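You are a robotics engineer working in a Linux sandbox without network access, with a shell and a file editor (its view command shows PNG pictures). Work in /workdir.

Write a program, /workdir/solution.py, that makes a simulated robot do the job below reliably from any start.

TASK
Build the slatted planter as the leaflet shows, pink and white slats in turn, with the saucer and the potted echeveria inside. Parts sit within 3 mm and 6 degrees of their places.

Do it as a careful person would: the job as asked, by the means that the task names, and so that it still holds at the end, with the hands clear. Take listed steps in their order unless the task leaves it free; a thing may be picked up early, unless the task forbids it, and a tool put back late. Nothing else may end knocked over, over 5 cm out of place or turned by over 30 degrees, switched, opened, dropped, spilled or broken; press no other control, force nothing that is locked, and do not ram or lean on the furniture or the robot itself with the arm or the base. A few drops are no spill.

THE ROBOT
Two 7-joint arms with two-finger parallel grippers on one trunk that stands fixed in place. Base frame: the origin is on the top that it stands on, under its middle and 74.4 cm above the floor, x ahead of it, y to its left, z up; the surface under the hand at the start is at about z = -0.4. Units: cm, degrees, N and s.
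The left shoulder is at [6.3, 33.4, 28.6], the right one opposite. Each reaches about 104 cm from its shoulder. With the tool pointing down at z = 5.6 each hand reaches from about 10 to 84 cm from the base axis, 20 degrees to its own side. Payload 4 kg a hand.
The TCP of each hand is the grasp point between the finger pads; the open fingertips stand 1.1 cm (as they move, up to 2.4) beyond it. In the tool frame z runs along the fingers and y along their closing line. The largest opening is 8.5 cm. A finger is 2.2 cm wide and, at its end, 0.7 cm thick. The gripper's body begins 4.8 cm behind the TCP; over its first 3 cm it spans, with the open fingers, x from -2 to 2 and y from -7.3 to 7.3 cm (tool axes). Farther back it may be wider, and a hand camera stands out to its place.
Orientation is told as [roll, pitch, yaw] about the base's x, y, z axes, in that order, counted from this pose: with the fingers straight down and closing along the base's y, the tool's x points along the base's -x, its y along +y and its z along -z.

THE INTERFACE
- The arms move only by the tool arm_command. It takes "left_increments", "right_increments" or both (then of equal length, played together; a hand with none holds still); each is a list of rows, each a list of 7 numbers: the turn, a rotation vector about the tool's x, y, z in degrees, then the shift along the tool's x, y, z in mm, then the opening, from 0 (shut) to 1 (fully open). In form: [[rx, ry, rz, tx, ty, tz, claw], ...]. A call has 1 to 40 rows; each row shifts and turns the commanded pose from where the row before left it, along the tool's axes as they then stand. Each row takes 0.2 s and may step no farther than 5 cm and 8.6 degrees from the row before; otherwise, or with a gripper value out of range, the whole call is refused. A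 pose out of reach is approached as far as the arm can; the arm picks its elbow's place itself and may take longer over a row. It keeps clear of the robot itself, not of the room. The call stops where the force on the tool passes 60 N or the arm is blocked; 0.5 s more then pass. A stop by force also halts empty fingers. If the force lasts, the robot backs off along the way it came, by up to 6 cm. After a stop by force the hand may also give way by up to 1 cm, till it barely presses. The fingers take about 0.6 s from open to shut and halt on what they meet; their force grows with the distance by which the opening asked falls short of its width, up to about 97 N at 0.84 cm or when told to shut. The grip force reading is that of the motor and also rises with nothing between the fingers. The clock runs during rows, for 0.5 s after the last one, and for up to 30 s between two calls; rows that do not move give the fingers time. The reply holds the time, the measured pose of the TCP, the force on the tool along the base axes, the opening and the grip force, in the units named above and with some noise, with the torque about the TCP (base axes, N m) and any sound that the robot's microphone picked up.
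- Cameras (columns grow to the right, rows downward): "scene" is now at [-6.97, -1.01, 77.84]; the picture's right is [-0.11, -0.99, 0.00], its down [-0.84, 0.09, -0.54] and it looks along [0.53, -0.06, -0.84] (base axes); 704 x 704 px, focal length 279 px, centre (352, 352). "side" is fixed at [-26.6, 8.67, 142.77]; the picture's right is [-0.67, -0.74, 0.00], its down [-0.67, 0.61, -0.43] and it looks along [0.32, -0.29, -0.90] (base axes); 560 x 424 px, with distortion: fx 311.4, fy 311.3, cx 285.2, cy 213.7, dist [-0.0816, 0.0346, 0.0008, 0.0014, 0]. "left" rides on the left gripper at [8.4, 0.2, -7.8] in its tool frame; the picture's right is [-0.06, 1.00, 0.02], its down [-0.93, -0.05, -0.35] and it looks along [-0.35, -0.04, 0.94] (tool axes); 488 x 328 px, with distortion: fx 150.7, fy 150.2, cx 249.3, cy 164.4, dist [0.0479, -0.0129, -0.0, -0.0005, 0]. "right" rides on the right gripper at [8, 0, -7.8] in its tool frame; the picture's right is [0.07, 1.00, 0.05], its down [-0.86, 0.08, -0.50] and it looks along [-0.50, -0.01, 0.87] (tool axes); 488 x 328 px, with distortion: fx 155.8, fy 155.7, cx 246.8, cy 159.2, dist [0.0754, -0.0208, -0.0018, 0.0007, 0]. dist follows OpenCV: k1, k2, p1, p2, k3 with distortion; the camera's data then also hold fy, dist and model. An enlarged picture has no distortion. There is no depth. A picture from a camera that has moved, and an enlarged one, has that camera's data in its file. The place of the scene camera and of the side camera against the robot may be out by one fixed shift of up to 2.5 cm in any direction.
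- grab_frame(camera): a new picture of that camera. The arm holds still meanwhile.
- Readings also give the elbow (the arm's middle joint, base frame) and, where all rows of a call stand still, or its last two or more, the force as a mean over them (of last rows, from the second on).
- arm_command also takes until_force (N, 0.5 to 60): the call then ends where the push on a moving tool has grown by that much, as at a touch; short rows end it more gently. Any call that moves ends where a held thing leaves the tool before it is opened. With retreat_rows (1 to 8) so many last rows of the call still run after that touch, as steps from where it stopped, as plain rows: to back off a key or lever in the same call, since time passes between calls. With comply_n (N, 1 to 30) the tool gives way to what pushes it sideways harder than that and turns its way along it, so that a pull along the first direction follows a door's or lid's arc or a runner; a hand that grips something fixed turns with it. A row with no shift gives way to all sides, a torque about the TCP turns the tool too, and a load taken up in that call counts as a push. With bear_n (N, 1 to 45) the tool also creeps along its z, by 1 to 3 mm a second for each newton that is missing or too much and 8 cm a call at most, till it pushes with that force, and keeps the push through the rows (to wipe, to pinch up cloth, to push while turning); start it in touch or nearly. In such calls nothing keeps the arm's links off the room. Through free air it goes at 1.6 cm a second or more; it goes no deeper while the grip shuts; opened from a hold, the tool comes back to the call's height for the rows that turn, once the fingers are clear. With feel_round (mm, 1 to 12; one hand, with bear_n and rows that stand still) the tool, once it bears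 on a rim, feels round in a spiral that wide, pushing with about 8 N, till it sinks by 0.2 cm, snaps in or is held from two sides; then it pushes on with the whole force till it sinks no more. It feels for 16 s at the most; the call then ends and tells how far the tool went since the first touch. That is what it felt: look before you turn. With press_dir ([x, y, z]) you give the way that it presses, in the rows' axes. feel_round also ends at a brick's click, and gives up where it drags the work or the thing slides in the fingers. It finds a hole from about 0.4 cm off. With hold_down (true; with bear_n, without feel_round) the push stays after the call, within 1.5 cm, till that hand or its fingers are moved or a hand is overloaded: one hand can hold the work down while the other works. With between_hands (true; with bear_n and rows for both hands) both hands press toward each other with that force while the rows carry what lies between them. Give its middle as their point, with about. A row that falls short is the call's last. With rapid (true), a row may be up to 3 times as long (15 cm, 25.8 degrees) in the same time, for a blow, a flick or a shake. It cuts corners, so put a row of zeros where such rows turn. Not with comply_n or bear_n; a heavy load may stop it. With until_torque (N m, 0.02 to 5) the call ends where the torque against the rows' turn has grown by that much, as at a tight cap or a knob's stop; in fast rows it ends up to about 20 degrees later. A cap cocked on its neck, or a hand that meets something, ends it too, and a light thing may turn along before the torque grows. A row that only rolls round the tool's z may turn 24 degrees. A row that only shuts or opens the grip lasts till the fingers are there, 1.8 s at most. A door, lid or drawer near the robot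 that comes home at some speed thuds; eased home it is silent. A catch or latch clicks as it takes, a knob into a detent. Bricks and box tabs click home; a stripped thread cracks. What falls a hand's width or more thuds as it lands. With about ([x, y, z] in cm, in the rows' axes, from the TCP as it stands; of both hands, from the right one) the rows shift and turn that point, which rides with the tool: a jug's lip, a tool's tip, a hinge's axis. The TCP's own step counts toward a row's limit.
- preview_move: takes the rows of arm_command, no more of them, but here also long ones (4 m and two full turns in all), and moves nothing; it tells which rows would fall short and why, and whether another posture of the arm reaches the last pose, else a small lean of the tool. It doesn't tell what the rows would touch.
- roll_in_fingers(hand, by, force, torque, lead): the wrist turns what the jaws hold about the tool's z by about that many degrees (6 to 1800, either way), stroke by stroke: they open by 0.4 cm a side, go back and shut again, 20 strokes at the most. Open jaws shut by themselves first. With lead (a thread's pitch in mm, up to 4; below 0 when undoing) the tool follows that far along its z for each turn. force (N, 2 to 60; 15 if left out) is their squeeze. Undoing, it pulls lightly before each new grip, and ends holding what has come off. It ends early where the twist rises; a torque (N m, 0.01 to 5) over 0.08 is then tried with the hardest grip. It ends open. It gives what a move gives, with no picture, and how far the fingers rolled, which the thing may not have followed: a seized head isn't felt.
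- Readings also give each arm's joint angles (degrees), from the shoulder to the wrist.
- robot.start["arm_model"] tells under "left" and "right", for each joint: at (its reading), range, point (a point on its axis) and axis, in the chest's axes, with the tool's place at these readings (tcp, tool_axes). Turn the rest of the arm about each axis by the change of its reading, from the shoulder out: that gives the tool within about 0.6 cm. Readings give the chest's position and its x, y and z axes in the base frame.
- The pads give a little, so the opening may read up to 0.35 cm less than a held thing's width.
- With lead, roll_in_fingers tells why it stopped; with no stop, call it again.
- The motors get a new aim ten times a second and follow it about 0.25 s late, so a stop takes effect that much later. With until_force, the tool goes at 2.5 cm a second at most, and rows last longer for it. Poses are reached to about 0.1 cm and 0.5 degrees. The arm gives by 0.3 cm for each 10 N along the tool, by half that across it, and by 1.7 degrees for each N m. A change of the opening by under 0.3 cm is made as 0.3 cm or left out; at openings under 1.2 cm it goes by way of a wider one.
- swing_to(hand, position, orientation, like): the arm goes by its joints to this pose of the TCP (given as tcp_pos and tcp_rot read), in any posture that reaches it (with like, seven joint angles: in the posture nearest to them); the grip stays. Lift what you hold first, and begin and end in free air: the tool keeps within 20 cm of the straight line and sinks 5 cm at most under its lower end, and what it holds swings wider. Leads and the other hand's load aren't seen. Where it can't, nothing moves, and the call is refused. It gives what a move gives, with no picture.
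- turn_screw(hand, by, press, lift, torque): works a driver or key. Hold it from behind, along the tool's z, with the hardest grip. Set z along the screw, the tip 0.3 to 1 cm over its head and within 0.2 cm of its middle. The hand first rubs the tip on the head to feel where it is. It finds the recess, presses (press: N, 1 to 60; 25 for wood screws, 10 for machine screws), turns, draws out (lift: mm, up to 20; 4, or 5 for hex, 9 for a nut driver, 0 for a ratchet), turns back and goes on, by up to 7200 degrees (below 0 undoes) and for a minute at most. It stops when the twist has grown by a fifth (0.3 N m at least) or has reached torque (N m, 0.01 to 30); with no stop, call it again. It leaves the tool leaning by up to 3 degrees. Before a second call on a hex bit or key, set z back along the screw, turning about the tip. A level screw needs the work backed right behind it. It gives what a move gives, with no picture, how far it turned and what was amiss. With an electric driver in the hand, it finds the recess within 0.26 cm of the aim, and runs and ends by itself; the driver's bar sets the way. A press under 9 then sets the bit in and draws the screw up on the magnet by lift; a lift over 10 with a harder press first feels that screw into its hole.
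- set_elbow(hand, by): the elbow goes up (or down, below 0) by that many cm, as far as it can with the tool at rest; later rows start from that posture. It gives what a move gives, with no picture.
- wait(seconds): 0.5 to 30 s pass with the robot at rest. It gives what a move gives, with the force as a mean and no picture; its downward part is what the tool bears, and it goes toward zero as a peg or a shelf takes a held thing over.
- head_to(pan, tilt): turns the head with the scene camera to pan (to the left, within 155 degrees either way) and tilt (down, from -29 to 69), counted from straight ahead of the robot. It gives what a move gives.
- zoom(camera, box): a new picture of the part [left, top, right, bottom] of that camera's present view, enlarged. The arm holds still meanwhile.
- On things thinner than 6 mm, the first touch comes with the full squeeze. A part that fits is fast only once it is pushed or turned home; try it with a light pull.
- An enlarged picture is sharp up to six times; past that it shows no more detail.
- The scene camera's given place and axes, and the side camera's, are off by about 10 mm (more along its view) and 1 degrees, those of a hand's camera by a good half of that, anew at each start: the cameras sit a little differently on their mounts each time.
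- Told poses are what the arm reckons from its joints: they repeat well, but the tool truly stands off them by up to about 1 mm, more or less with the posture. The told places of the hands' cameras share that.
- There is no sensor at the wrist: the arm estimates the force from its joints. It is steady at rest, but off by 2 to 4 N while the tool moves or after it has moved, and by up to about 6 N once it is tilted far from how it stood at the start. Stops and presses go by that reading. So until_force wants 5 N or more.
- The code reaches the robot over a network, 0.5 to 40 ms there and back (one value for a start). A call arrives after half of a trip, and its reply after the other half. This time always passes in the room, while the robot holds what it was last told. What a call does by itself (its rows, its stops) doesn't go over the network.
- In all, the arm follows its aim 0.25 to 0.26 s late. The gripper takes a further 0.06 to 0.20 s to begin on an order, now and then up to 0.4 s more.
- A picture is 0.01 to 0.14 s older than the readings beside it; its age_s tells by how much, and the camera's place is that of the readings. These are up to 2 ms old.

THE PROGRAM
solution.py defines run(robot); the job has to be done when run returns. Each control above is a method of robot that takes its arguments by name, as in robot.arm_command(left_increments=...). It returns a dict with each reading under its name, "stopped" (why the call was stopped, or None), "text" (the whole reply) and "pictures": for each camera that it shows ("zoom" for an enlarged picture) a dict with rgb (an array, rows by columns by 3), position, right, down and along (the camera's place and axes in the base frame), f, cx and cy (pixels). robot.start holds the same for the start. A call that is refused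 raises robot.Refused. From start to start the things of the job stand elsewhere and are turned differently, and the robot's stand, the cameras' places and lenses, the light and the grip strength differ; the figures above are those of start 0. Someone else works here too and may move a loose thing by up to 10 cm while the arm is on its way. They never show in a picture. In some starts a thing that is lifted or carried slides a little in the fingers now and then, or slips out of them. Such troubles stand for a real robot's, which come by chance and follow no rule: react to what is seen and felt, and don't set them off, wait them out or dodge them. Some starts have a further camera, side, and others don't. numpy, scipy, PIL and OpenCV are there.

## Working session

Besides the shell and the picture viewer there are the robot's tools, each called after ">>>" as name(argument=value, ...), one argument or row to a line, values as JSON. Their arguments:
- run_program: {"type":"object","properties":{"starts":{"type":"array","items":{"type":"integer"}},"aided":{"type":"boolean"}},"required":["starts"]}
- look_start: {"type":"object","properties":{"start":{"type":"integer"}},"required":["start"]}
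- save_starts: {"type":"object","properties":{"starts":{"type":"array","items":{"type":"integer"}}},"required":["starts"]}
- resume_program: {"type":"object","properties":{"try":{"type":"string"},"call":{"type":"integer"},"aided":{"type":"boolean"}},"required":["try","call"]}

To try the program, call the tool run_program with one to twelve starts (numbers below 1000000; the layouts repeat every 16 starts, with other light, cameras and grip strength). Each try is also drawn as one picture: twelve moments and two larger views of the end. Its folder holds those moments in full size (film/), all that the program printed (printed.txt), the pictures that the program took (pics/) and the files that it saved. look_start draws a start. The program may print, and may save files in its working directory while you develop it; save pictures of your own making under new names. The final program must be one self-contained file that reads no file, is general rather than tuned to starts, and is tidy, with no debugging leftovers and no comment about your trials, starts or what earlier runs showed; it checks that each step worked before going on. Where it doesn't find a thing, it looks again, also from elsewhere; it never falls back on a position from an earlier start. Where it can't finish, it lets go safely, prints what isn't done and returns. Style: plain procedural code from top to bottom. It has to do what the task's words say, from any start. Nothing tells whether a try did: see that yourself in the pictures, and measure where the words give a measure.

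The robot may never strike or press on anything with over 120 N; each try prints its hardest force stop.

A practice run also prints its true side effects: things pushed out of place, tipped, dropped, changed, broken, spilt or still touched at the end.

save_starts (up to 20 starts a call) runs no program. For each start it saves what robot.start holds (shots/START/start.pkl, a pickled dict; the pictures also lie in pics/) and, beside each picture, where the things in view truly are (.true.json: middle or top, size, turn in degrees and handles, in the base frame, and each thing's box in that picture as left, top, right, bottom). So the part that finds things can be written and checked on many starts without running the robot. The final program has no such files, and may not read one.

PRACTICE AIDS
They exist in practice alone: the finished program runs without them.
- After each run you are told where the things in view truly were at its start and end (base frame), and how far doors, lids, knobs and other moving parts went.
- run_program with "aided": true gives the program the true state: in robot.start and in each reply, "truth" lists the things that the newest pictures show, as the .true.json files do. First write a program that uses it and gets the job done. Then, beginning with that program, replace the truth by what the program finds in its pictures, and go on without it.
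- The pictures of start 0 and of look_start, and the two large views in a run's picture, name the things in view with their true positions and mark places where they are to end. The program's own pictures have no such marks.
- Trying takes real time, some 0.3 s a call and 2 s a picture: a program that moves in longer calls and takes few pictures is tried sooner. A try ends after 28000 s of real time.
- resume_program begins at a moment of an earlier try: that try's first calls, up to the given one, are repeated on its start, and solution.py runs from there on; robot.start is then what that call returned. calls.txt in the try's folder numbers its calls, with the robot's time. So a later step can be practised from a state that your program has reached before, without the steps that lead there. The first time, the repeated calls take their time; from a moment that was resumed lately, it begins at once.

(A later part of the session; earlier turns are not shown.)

View /tmp/m.png

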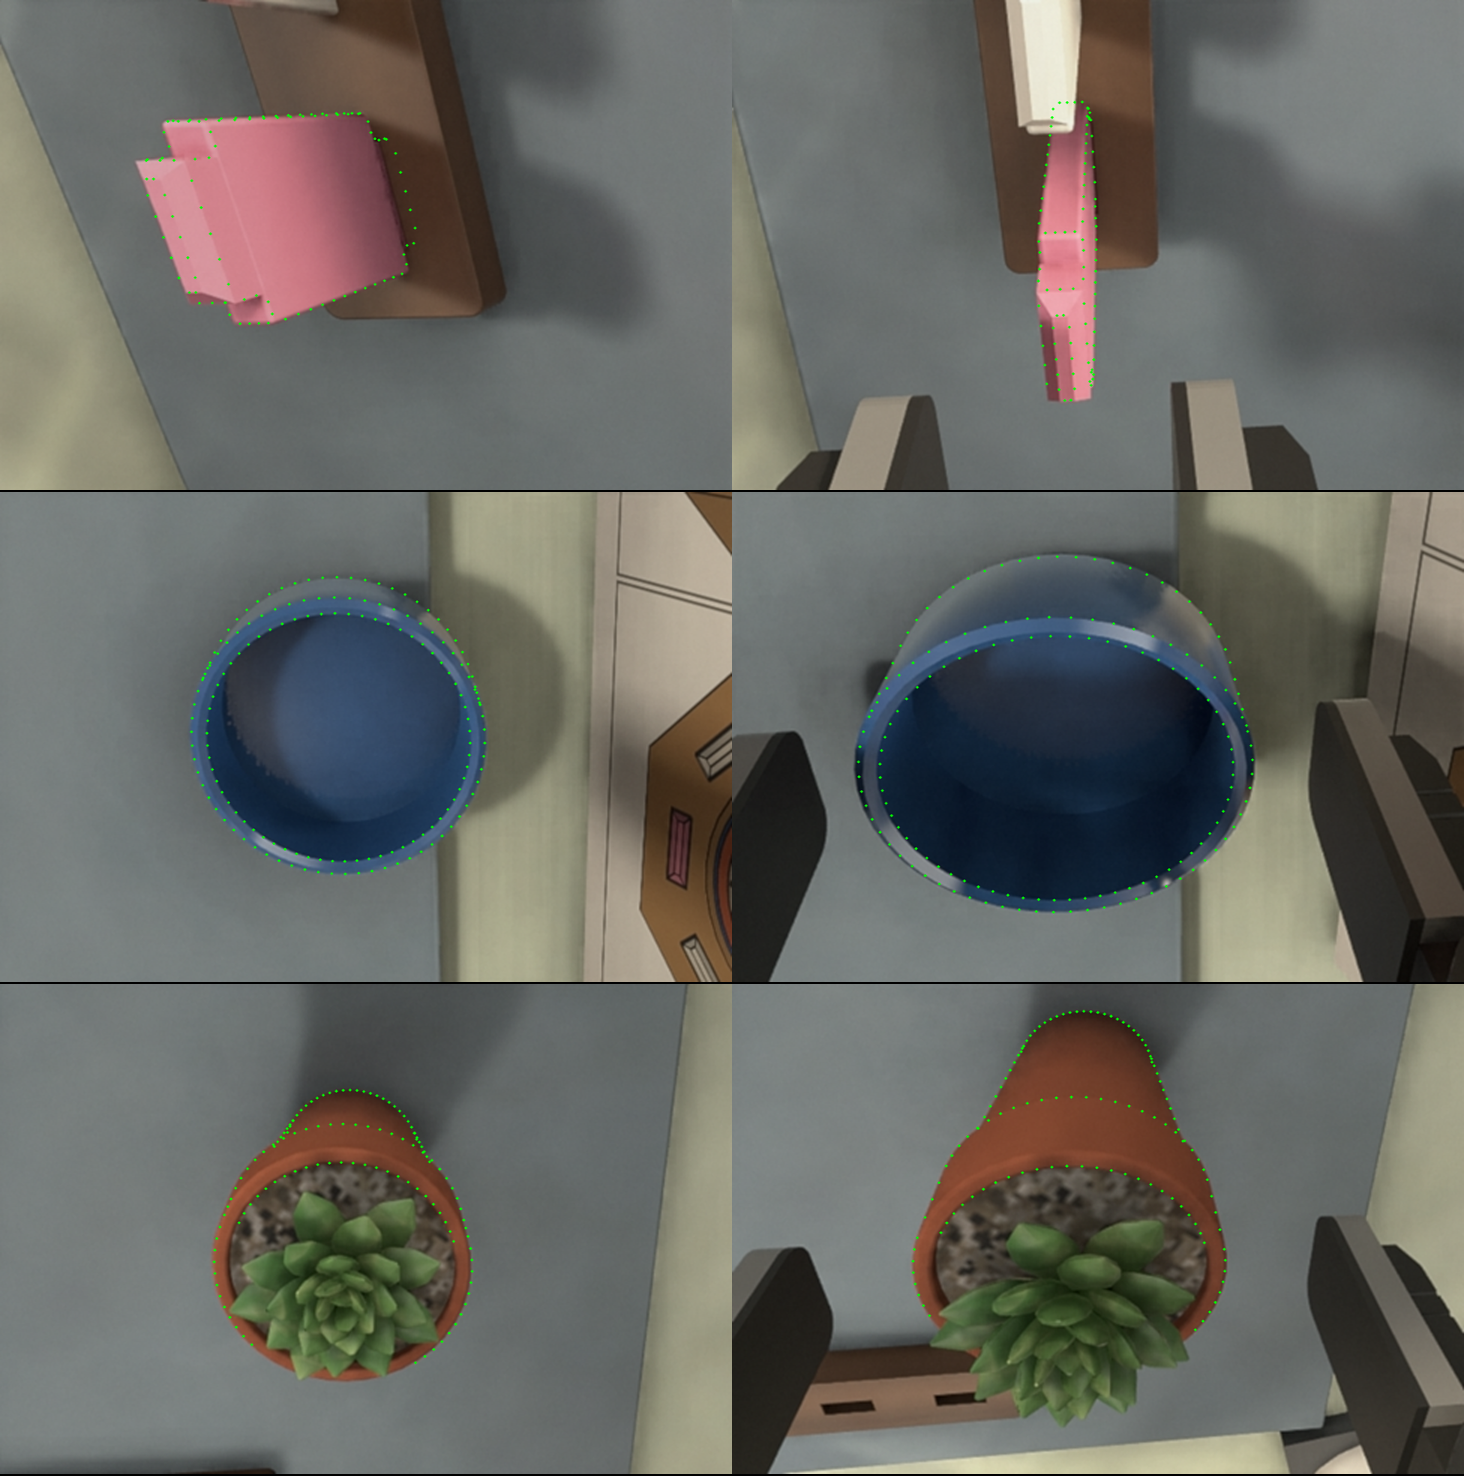

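```bash
cd /workdir; ls; ls dev runs; cat dev/p1.py
```

```text
dev
pics
runs
shots
solution.py
start0
tr.py
dev:
cal.pkl
e1.py
e2.py
lib0.py
ml.py
mont.py
off.py
p1.py
p2.py
t1.py
t2.py

runs:
002_start0
003_start0
004_start0
005_start0
006_start0
007_start0
008_start1
008_start10
008_start11
008_start14
008_start2
008_start3
008_start4
008_start5
008_start6
008_start7
008_start8
008_start9
"""Builds the slatted planter: saucer, pink slats, white slats, top ring, potted echeveria.

Lengths are in cm and angles in degrees. A pose is a 4 x 4 matrix in the base frame.
Parts are found by fitting edge models of them to enlarged pictures.
"""
import itertools

import cv2
import numpy as np
from scipy.optimize import least_squares
from scipy.spatial.transform import Rotation

# Proportions of the kit. Its true size is measured at each start.
PLATE_R, BASE_H, BASE_BORE, BASE_DEPTH = 5.05, 1.7, 3.055, 1.0
RING_H, RING_BORE = 1.05, 2.9
SLOT_R, BASE_SLOT, RING_SLOT = 3.92, (1.79, 0.63), (1.85, 0.7)
SLAT_W, SLAT_T, SLAT_L = 2.57, 0.575, 6.77
TENON_W, TENON_L, CHAMFER_W, CHAMFER_L = 1.73, 0.99, 0.15, 0.25
RACK_L, RACK_W, RACK_H = 17.0, 2.6, 1.4
RACK_FRONT, RACK_SIDE, RACK_PITCH = 4.74, 19.0, 4.01
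SAUCER_R, SAUCER_BORE, SAUCER_H, SAUCER_FLOOR = 2.78, 2.5, 2.1, 0.3
POT_R, POT_BORE, POT_COLLAR, POT_NECK, POT_FOOT, POT_H, PLANT_H = 2.7, 2.4, 1.5, 2.45, 1.9, 8.0, 2.3
BOARD_L, BOARD_W, BOARD_H, BOARD_BACK = 80.0, 29.5, 0.9, 3.8

SIDE = {'left': 1, 'right': -1}
OTHER = {'left': 'right', 'right': 'left'}
X, Y, Z = np.eye(3)
inv = np.linalg.inv
norm = np.linalg.norm


# ---------------------------------------------------------------- geometry

def shift(*offset):
    pose = np.eye(4)
    pose[:3, 3] = np.ravel(offset)
    return pose


def turn(vector):
    """The pose that turns by a rotation vector."""
    pose = np.eye(4)
    pose[:3, :3] = cv2.Rodrigues(np.radians(np.array(vector, float)))[0]
    return pose


def turn_of(pose):
    return Rotation.from_matrix(pose[:3, :3]).as_rotvec(degrees=True)


def nudged(pose, offset, vector=(0, 0, 0)):
    """The pose shifted, and turned about its own origin, along the base axes."""
    return shift(pose[:3, 3] + offset) @ turn(vector) @ shift(-pose[:3, 3]) @ pose


def gap(pose, goal):
    """The shift and the turn that lead from one pose to another, as six numbers."""
    return np.r_[goal[:3, 3] - pose[:3, 3], turn_of(goal @ inv(pose))]


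def carry(pose, points):
    return np.asarray(points, float) @ pose[:3, :3].T + pose[:3, 3]


def unit(vectors):
    return vectors / np.maximum(norm(vectors, axis=-1, keepdims=True), 1e-9)


def wrap(angle, period=360):
    return (angle + period / 2) % period - period / 2


def heading(vector):
    return np.degrees(np.arctan2(vector[1], vector[0]))


def between(a, b):
    return np.degrees(np.arccos(np.clip(unit(a) @ unit(b), -1, 1)))


def swing(a, b):
    """The shortest rotation vector that takes direction a to direction b."""
    return unit(np.cross(a, b)) * between(a, b)


def circle(radius, z, count=32, phase=0.0):
    angles = (np.arange(count) + phase) * 2 * np.pi / count
    return np.c_[radius * np.cos(angles), radius * np.sin(angles), np.full(count, float(z))]


def grid(*axes):
    return np.stack(np.meshgrid(*axes, indexing='ij'), -1).reshape(-1, len(axes)).astype(float)


def steps(reach, step):
    count = int(round(reach / step))
    return np.arange(-count, count + 1) * step


# ---------------------------------------------------------------- models of the parts
# An edge sample is a row of: point, tangent, the normals of its two faces, and a flag
# that it shows only as an outline. A box is a pair of its pose and its half sizes.

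def edge(a, b, face1, face2, count, outline=False):
    a, b = np.array(a, float), np.array(b, float)
    points = a + np.outer((np.arange(count) + 0.75) / (count + 0.5), b - a)
    return np.c_[points, np.tile(np.r_[unit(b - a), face1, face2, outline], (count, 1))]


def rim(corners, count, face=Z, hole=False, outline=False):
    """The edges round a level face, or round a hole in it; corners run anticlockwise."""
    return np.vstack([edge(a, b, face, unit(np.cross(b - a, Z)) * (-1 if hole else 1), count, outline)
                      for a, b in zip(corners, np.roll(corners, -1, 0))])


def flanks(top, bottom, count, outline=False):
    """The upright edges of a prism or cone."""
    faces = unit(np.cross(np.roll(top, -1, 0) - top, top - bottom))
    return np.vstack([edge(a, b, f, g, count, outline)
                      for a, b, f, g in zip(top, bottom, faces, np.roll(faces, 1, 0))])


def oblong(length, width, z):
    return np.array([[x * length / 2, y * width / 2, z] for x, y in ((1, 1), (-1, 1), (-1, -1), (1, -1))])


def box(low, high, pose=np.eye(4)):
    low, high = np.array(low, float), np.array(high, float)
    return pose @ shift((low + high) / 2), abs(high - low) / 2


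def round_wall(inner, outer, bottom, top, count=8):
    half = outer * np.tan(np.pi / count)
    return [box((inner, -half, bottom), (outer, half, top), turn(Z * 360 * k / count)) for k in range(count)]


def slot_frame(k, scale):
    """Slot k in the frame of the base or ring; its x runs along the slot."""
    return turn(Z * 45 * k) @ shift(SLOT_R * scale, 0, 0) @ turn(Z * 90)


def plate_model(height, bore, slot):
    top = circle(PLATE_R / np.cos(np.pi / 8), 0, 8, 0.5)
    edges = [rim(top, 10, outline=True), rim(circle(bore, 0, 64), 1, hole=True)]
    edges += [rim(carry(slot_frame(k, 1), oblong(*slot, 0)), 4, hole=True) for k in range(8)]
    paint = np.vstack([circle(4.65, 0, 16), circle(3.4, 0, 8, 0.5)])
    return edges, round_wall(bore, PLATE_R, -height, 0), paint


def slat_model():
    end, shoulder = SLAT_L / 2, SLAT_L / 2 - TENON_L
    edges = [flanks(oblong(SLAT_W, SLAT_T, shoulder), oblong(SLAT_W, SLAT_T, -shoulder), 12)]
    for way in (1, -1):
        root, neck = oblong(TENON_W, SLAT_T, way * shoulder), oblong(TENON_W, SLAT_T, way * (end - CHAMFER_L))
        tip = oblong(TENON_W - 2 * CHAMFER_W, SLAT_T - 2 * CHAMFER_W, way * end)
        outer = oblong(SLAT_W, SLAT_T, way * shoulder)
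        walls = np.array([Y, -X, -Y, X])
        slopes = unit(walls * CHAMFER_L + way * Z * CHAMFER_W)
        for i, j in ((0, 1), (1, 2), (2, 3), (3, 0)):
            edges += [edge(tip[i], tip[j], way * Z, slopes[i], 2 if i % 2 else 5),
                      edge(neck[i], neck[j], walls[i], slopes[i], 3 if i % 2 else 5),
                      edge(root[j], neck[j], walls[i], walls[j], 2),
                      edge(root[i], outer[i], way * Z, Y * np.sign(root[i, 1]), 2)]
            if i % 2:
                edges.append(edge(outer[i], outer[j], way * Z, walls[i], 4))
    body, tenons = np.array([SLAT_W / 2, SLAT_T / 2, shoulder]), np.array([TENON_W / 2, SLAT_T / 2, end - CHAMFER_L])
    paint = np.vstack([grid([-0.95, 0, 0.95], [0], steps(2, 1)), grid([-0.5, 0.5], [0], [-3, 3])])
    return edges, [box(-body, body), box(-tenons, tenons)], paint


def rack_model():
    solid = box((-RACK_L / 2, -RACK_W / 2, -RACK_H), (RACK_L / 2, RACK_W / 2, 0))
    return [rim(oblong(RACK_L, RACK_W, 0), 16)], [solid], grid(steps(8, 2), [-0.9, 0.9], [0])


def saucer_model():
    top, bottom = circle(SAUCER_R, -0.05, 64), circle(SAUCER_R, -SAUCER_H, 64)
    edges = [rim(top, 1), rim(circle(SAUCER_BORE, -0.05, 64), 1, hole=True),
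             rim(bottom, 1, -Z, outline=True), flanks(top, bottom, 4, True)]
    boxes = round_wall(SAUCER_BORE, SAUCER_R - 0.08, -SAUCER_H, -0.05, 12)
    boxes += round_wall(0, SAUCER_BORE, -SAUCER_H, SAUCER_FLOOR - SAUCER_H)
    return edges, boxes, np.vstack([circle(2.55, 0, 16), circle(2.0, 0, 8)])


def pot_model():
    top, collar = circle(POT_R, -0.03, 64), circle(POT_R, -POT_COLLAR, 64)
    neck, foot = circle(POT_NECK, -POT_COLLAR, 64), circle(POT_FOOT, -POT_H, 64)
    edges = [rim(top, 1, outline=True), rim(circle(POT_BORE, -0.03, 64), 1, hole=True, outline=True),
             rim(collar, 1, -Z, outline=True), rim(foot, 1, -Z, outline=True),
             flanks(top, collar, 3, True), flanks(neck, foot, 12, True)]
    boxes = round_wall(0, POT_R - 0.1, -POT_COLLAR, -0.1, 12) + round_wall(0, 1.9, 0, PLANT_H - 0.7)
    for share in (0, 1 / 3, 2 / 3):
        low = -POT_H + share * (POT_H - POT_COLLAR)
        boxes += round_wall(0, 0.92 * (POT_FOOT + share * (POT_NECK - POT_FOOT)), low, -POT_COLLAR)
    boxes.append(box((-0.9, -0.9, 0), (0.9, 0.9, PLANT_H)))
    return edges, boxes, np.vstack([circle(2.55, 0, 16), circle(2.0, -5, 8), circle(1.7, -7.5, 8)])


def skin(boxes, spacing=0.45):
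    """Points that cover the faces of the boxes."""
    points = []
    for pose, half in boxes:
        inside = grid(*[np.linspace(-h, h, int(2 * h / spacing) + 2) for h in half])
        points.append(carry(pose, inside[(abs(inside) > half - 1e-6).any(1)]))
    points = np.vstack(points)
    return points[np.unique(np.round(points / (spacing / 2)), axis=0, return_index=True)[1]]


def make_models(scale):
    shapes = {'base': plate_model(BASE_H, BASE_BORE, BASE_SLOT), 'ring': plate_model(RING_H, RING_BORE, RING_SLOT),
              'slat': slat_model(), 'rack': rack_model(), 'saucer': saucer_model(), 'pot': pot_model()}
    models = {}
    for kind, (edges, boxes, paint) in shapes.items():
        edges = np.vstack(edges)
        edges[:, :3] *= scale
        boxes = [(nudged(pose, pose[:3, 3] * (scale - 1)), half * scale) for pose, half in boxes]
        models[kind] = {'edges': edges, 'boxes': boxes, 'paint': paint * scale, 'skin': skin(boxes)}
    return models


def placed(pose, boxes):
    return [(pose @ own, half) for own, half in boxes]


def fingertip(opening):
    """How far the fingertips stand beyond the TCP; they swing on links as they open."""
    return np.sqrt(5.8 ** 2 - (opening / 2 - 0.6) ** 2) - 3.41


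def hand_boxes(opening):
    """The gripper, its camera and the wrist in the tool frame."""
    tip, pad = fingertip(opening), opening / 2
    boxes = [box((-2, -7.3, -10), (2, 7.3, -6.3)), box((-2, -5.4 - 0.45 * pad, -6.3), (2, 5.4 + 0.45 * pad, -4.8)),
             box((-4.6, -4.6, -30), (4.6, 4.6, -7.8)), box((3, -2.5, -13), (11.5, 2.5, -6.5))]
    for way in (1, -1):
        boxes += [box((-1.1, way * pad, tip - 3.8), (1.1, way * (pad + 0.72), tip)),
                  box((-0.75, way * pad, tip - 3.8), (0.75, way * (pad + 1.1), tip - 0.5)),
                  box((-0.75, way * pad, tip - 3.8), (0.75, way * (pad + 1.5), tip - 1.1)),
                  box((-1.9, way * pad, -4.8), (1.9, way * (pad + 3.2), tip - 3.8))]
    return boxes
```

```bash
cd /workdir; cat dev/p2.py; cat dev/off.py; cat dev/mont.py dev/ml.py
```

```text
# ---------------------------------------------------------------- fitting models to pictures

# Hue (degrees) and least strength of each colour, as log(red / green) and log(blue / green) against the board.
HUES = {'wood': (-52, 22, 0.3), 'pink': (10, 28, 0.25), 'blue': (135, 35, 0.18), 'clay': (-33, 17, 0.5)}


def make_view(picture, pose, board):
    """A picture with its camera's pose, its colour slopes and the board's tint in that camera."""
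    image = np.log(cv2.GaussianBlur(picture['rgb'].astype(np.float32), (0, 0), 1.0) + 15)
    return {'image': image, 'pose': pose, 'f': picture['f'], 'board': board, 'hides': [],
            'centre': np.array([picture['cx'], picture['cy']]) - 0.5,
            'slopes': [cv2.Sobel(image, cv2.CV_32F, dx, 1 - dx, scale=1 / 8) for dx in (1, 0)]}


def project(view, points):
    local = (points - view['pose'][:3, 3]) @ view['pose'][:3, :3]
    return view['centre'] + view['f'] * local[..., :2] / np.maximum(local[..., 2:], 0.1)


def in_frame(view, pixels, margin=3):
    return ((pixels >= margin) & (pixels < np.array(view['image'].shape[1::-1]) - margin)).all(-1)


def pixels_per_cm(view, point):
    return view['f'] / max(3.0, (point - view['pose'][:3, 3]) @ view['pose'][:3, 2])


def pick(image, pixels):
    """The image's values at the nearest pixels."""
    spots = np.clip(np.rint(pixels).astype(int), 0, np.array(image.shape[1::-1]) - 1)
    return image[spots[..., 1], spots[..., 0]]


def tint(values):
    return values[..., ::2] - values[..., 1:2]


def colour_map(view, colour):
    """How well each pixel matches the colour, from 0 to 1."""
    shade = tint(view['image']) - view['board']
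    strength = norm(shade, axis=-1)
    if colour == 'white':
        warmth = shade[..., 0] - shade[..., 1]
        return np.clip((warmth - 0.06) / 0.06, 0, 1) * np.clip((0.42 - strength) / 0.1, 0, 1)
    hue, width, least = HUES[colour]
    off = abs(wrap(np.degrees(np.arctan2(shade[..., 1], shade[..., 0])) - hue))
    return np.clip(2.5 - 2 * off / width, 0, 1) * np.clip(3 * strength / least - 2.5, 0, 1)


def hidden(eye, points, boxes):
    """Which of the points lie behind one of the boxes, as seen from the eye."""
    if not boxes or not len(points):
        return np.zeros(len(points), bool)
    poses = np.array([pose for pose, _ in boxes])
    halves = np.array([half for _, half in boxes])[:, None] - 0.02
    origins = (points[None] - poses[:, None, :3, 3]) @ poses[:, :3, :3]
    rays = unit(eye - points)[None] @ poses[:, :3, :3] + 1e-9
    a, b = (-halves - origins) / rays, (halves - origins) / rays
    enter, leave = np.minimum(a, b).max(2), np.maximum(a, b).min(2)
    return ((enter < leave) & (leave > 0.15) & (leave < norm(eye - points, axis=1))).any(0)


def visible_edges(view, model, pose, others):
    edges = model['edges']
    eye = carry(inv(pose), view['pose'][:3, 3])
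    sight = unit(eye - edges[:, :3])
    front1, front2 = (sight * edges[:, 6:9]).sum(1) > 0, (sight * edges[:, 9:12]).sum(1) > 0
    edges = edges[np.where(edges[:, 12] > 0, front1 != front2, front1 | front2)]
    edges = edges[~hidden(eye, edges[:, :3], model['boxes'])]
    points = carry(pose, edges[:, :3])
    return edges[in_frame(view, project(view, points)) & ~hidden(view['pose'][:3, 3], points, others + view['hides'])]


def edges_in_picture(view, edges, pose):
    """The samples' places in the room and in the picture, and the edges' normals in the picture."""
    points = carry(pose, edges[:, :3])
    pixels = project(view, points)
    along = unit(project(view, carry(pose, edges[:, :3] + 0.01 * edges[:, 3:6])) - pixels)
    return points, pixels, along[:, ::-1] * (1, -1)


def nearest_edges(view, pixels, normals, reach):
    """How far along each normal the picture shows an edge, and how clearly (0 to 1)."""
    offsets = steps(reach + 1, 1)
    along = normals[:, ::-1] * (1, -1)
    slope_x = slope_y = 0
    for aside in (-2, 0, 2):
        spots = (pixels[:, None] + offsets[:, None] * normals[:, None] + aside * along[:, None]).astype(np.float32)
        slope_x = slope_x + cv2.remap(view['slopes'][0], spots, None, cv2.INTER_LINEAR) / 3
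        slope_y = slope_y + cv2.remap(view['slopes'][1], spots, None, cv2.INTER_LINEAR) / 3
    across = norm(slope_x * normals[:, None, :1] + slope_y * normals[:, None, 1:], axis=2)
    askew = norm(slope_x * along[:, None, :1] + slope_y * along[:, None, 1:], axis=2)[:, 1:-1]
    before, middle, after = across[:, :-2], across[:, 1:-1], across[:, 2:]
    clear = ((middle >= before) & (middle > after) & (middle > 0.01) & (middle > 1.7 * askew)) * middle / (middle + 0.03)
    best = np.arange(len(pixels)), np.argmax(clear * np.exp(-(offsets[1:-1] / reach) ** 2), 1)
    fraction = (before[best] - after[best]) / np.minimum(2 * (before[best] + after[best] - 2 * middle[best]), -1e-9)
    return offsets[1:-1][best[1]] + np.clip(fraction, -0.5, 0.5), clear[best]


def fit(views, model, pose, spread, others=(), reach=0.25, expected=None):
    """Refines a pose by the pictures' edges; gives it and the share of the model's edges that are seen there.

    spread tells how far the pose may lie from the expected one: three shifts and three turns.
    """
    expected = pose if expected is None else expected
    stiffness = 1 / np.array(spread, float) ** 2
    share = 0.0
    for step, part in enumerate((1, 1, 0.7, 0.5, 0.35, 0.25, 0.2, 0.2)):
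        if step in (0, 3):
            seen = [visible_edges(view, model, pose, list(others)) for view in views]
        matrix, pull, hits = np.diag(stiffness), stiffness * gap(pose, expected), []
        for view, edges in zip(views, seen):
            if not len(edges):
                continue
            points, pixels, normals = edges_in_picture(view, edges, pose)
            density = pixels_per_cm(view, pose[:3, 3])
            window = max(2.5, 0.06 * density, reach * part * density)
            misses, clear = nearest_edges(view, pixels, normals, window)
            rates = np.stack([((project(view, points + 0.01 * axis) - pixels) * normals).sum(1) * 100
                              for axis in (X, Y, Z)], 1)
            rates = np.c_[rates, np.radians(np.cross(points - pose[:3, 3], rates))]
            weights = clear / (1 + (misses / (0.4 * window)) ** 2) / (0.8 * window) ** 2
            matrix += rates.T @ (rates * weights[:, None])
            pull += rates.T @ (weights * misses)
            hits.append((clear > 0) & (abs(misses) < max(1.3, 0.035 * density)))
        if not hits:
            return pose, 0.0
        change = np.linalg.solve(matrix, pull)
        pose = nudged(pose, change[:3], change[3:])
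        hits = np.concatenate(hits)
        share = hits.sum() / max(len(hits), 25)
    return pose, share


def edge_maps(view, slack):
    """For eight directions, how near each pixel is to an edge that faces that way."""
    size = max(1, int(round(slack)))
    if size not in view:
        slope_x, slope_y = view['slopes']
        across = [norm(slope_x * np.cos(a) + slope_y * np.sin(a), axis=2) for a in np.arange(8) * np.pi / 8]
        disc = cv2.getStructuringElement(cv2.MORPH_ELLIPSE, (size | 1, size | 1))
        maps = [np.maximum(across[k] - across[k - 4] - 0.005, 0) for k in range(8)]
        view[size] = np.array([cv2.GaussianBlur(cv2.dilate(m / (m + 0.03), disc), (0, 0), size / 2) for m in maps],
                              np.float32)
    return view[size]


def search(views, model, poses, offsets, slack, colour=None, others=(), keep=3):
    """Tries the poses at all the offsets; gives the best few that differ from each other."""
    scores = np.zeros((len(poses), len(offsets)))
    for view in views:
        maps = edge_maps(view, slack * pixels_per_cm(view, poses[0][:3, 3]))
        paint = colour_map(view, colour) if colour else None
        for row, pose in zip(scores, poses):
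            edges = visible_edges(view, model, pose, list(others))
            points, _, normals = edges_in_picture(view, edges[::1 + len(edges) // 160], pose)
            ways = np.rint(np.arctan2(normals[:, 1], normals[:, 0]) * 8 / np.pi).astype(int) % 8
            pixels = project(view, points + offsets[:, None])
            spots = np.clip(np.rint(pixels).astype(int), 0, np.array(maps.shape[:0:-1]) - 1)
            row += (maps[ways, spots[..., 1], spots[..., 0]] * in_frame(view, pixels)).sum(1) / max(len(points), 25)
            if colour:
                row += 0.4 * pick(paint, project(view, carry(pose, model['paint']) + offsets[:, None])).mean(1)
    found = []
    for index in np.argsort(-scores, axis=None)[:300]:
        pose = shift(offsets[index % len(offsets)]) @ poses[index // len(offsets)]
        if all(norm(gap(pose, other) * (1, 1, 1, 0.05, 0.05, 0.05)) > 2.1 * slack for other in found):
            found.append(pose)
            if len(found) == keep:
                break
    return found


def colour_share(views, model, pose, colour, others=()):
    """The share of the part's visible surface that has the colour."""
    values = []
    for view in views:
        points = carry(pose, model['paint'])
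        pixels = project(view, points)
        pixels = pixels[in_frame(view, pixels) & ~hidden(view['pose'][:3, 3], points, list(others) + view['hides'])]
        values += list(colour_map({'image': pick(view['image'], pixels), 'board': view['board']}, colour))
    return np.mean(values) if values else 0.0


def colour_spots(view, model, colour, height, count):
    """The places on the table where an upright part best matches the picture's colours."""
    places = grid(np.arange(8, 66, 0.5), np.arange(-56, 56, 0.5), [height])
    pixels = project(view, model['paint'] + places[:, None])
    scores = (pick(cv2.blur(colour_map(view, colour), (3, 3)), pixels) * in_frame(view, pixels)).mean(1)
    spots = []
    while len(spots) < count and scores.max() > 0.2:
        spots.append(places[np.argmax(scores)])
        scores[norm(places - spots[-1], axis=1) < 5] = 0
    return spots


def solve_mount(cameras, sightings):
    """From sightings of the base at scale 1: the camera's error on its mount, the base's pose and the kit's scale."""
    first = cameras[0] @ sightings[0]

    def unpack(v):
        return shift(v[:3]) @ turn(v[3:6]), shift(v[6:9]) @ turn(Z * v[9]), v[10]

    def misfit(v):
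        error, base, scale = unpack(v)
        rows = [gap(base, camera @ error @ nudged(seen, seen[:3, 3] * (scale - 1))) / (0.03, 0.03, 0.04, 0.25, 0.25, 0.12)
                for camera, seen in zip(cameras, sightings)]
        return np.r_[np.ravel(rows), v[:3] / 1.2, v[3:6] / 0.6]

    result = least_squares(misfit, np.r_[np.zeros(6), first[:3, 3], heading(first[:, 0]), 1], loss='soft_l1')
    return (*unpack(result.x), np.sqrt(np.mean(result.fun ** 2)))


import sys,glob,pickle,json,time
sys.path.insert(0,'/workdir/dev')
exec(open('/workdir/dev/p1.py').read()+open('/workdir/dev/p2.py').read())
from mont import mont
def draw(pic,view,items,others=(),k=2):
    im=cv2.resize(pic['rgb'],None,fx=k,fy=k,interpolation=cv2.INTER_CUBIC)
    for model,pose in items:
        for u in project(view,carry(pose,visible_edges(view,model,pose,list(others))[:,:3])):
            cv2.circle(im,tuple(int(x) for x in np.rint(((u+.5)*k-.5)*8)),10,(0,255,0),-1,cv2.LINE_AA,3)
    return im
def toolof(r,h):
    T=shift(r[h+'_tcp_pos']); T[:3,:3]=Rotation.from_euler('xyz',r[h+'_tcp_rot'],degrees=True).as_matrix()@np.diag([-1,1,-1]); return T
def told(p):
    T=shift(p['position']); T[:3,:3]=Rotation.from_matrix(np.c_[p['right'],p['down'],p['along']]).as_matrix(); return T
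def truth(d):
    n=int(d.split('start')[1])%16
    T=json.load(open(f'/workdir/shots/{n}/pics/000_scene.true.json'))['things']; D={x['name']:x for x in T}
    s=D['planter project board']['size'][0]/80; b=D['planter base']
    z=(b['foot_top_z'][1]+b['foot_top_z'][0]+1.7*s+b['centre'][2]+.85*s)/3
    return shift(*b['centre'][:2],z)@turn(Z*wrap(b['yaw'],90)),s,T
import sys,glob,os
from PIL import Image,ImageDraw
def mont(ims,labels=None,cols=3,out='/tmp/m.png',w=488,h=328):
    W=Image.new('RGB',(cols*w,((len(ims)+cols-1)//cols)*h))
    for i,im in enumerate(ims):
        if not isinstance(im,Image.Image): im=Image.fromarray(im)
        im=im.convert('RGB'); k=min(w/im.width,h/im.height); im=im.resize((int(im.width*k),int(im.height*k)),Image.LANCZOS)
        if labels: ImageDraw.Draw(im).text((3,3),str(labels[i]),fill=(255,255,0))
        W.paste(im,((i%cols)*w,(i//cols)*h))
    W.save(out)
if __name__=='__main__':
    d=sorted(glob.glob('/workdir/runs/'+sys.argv[1]+'*'))[-1]
    fs=[f for f in sorted(glob.glob(d+'/pics/*.png')) if not os.path.basename(f).startswith('000')]
    idx=eval(sys.argv[2]) if len(sys.argv)>2 else range(len(fs))
    fs=[fs[i] for i in idx]
    mont([Image.open(f) for f in fs],[f'{i} '+os.path.basename(f) for i,f in zip(idx,fs)],cols=int(sys.argv[3]) if len(sys.argv)>3 else 3)
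import sys,glob,pickle
sys.path.insert(0,'/workdir/dev')
from mont import mont
d=sorted(glob.glob('/workdir/runs/'+sys.argv[1]+'*'))[-1]
L=pickle.load(open(d+'/log.pkl','rb'))
ims=[];lb=[]
for a in sys.argv[2].split():
    t,_,i=a.partition(':'); c=[l for l in L if l['tag']==t]
    for l in (c if i=='*' else [c[int(i or 0)]]): ims.append(l['pic']['rgb']); lb.append(a)
mont(ims,lb,cols=int(sys.argv[3]) if len(sys.argv)>3 else 4)
```

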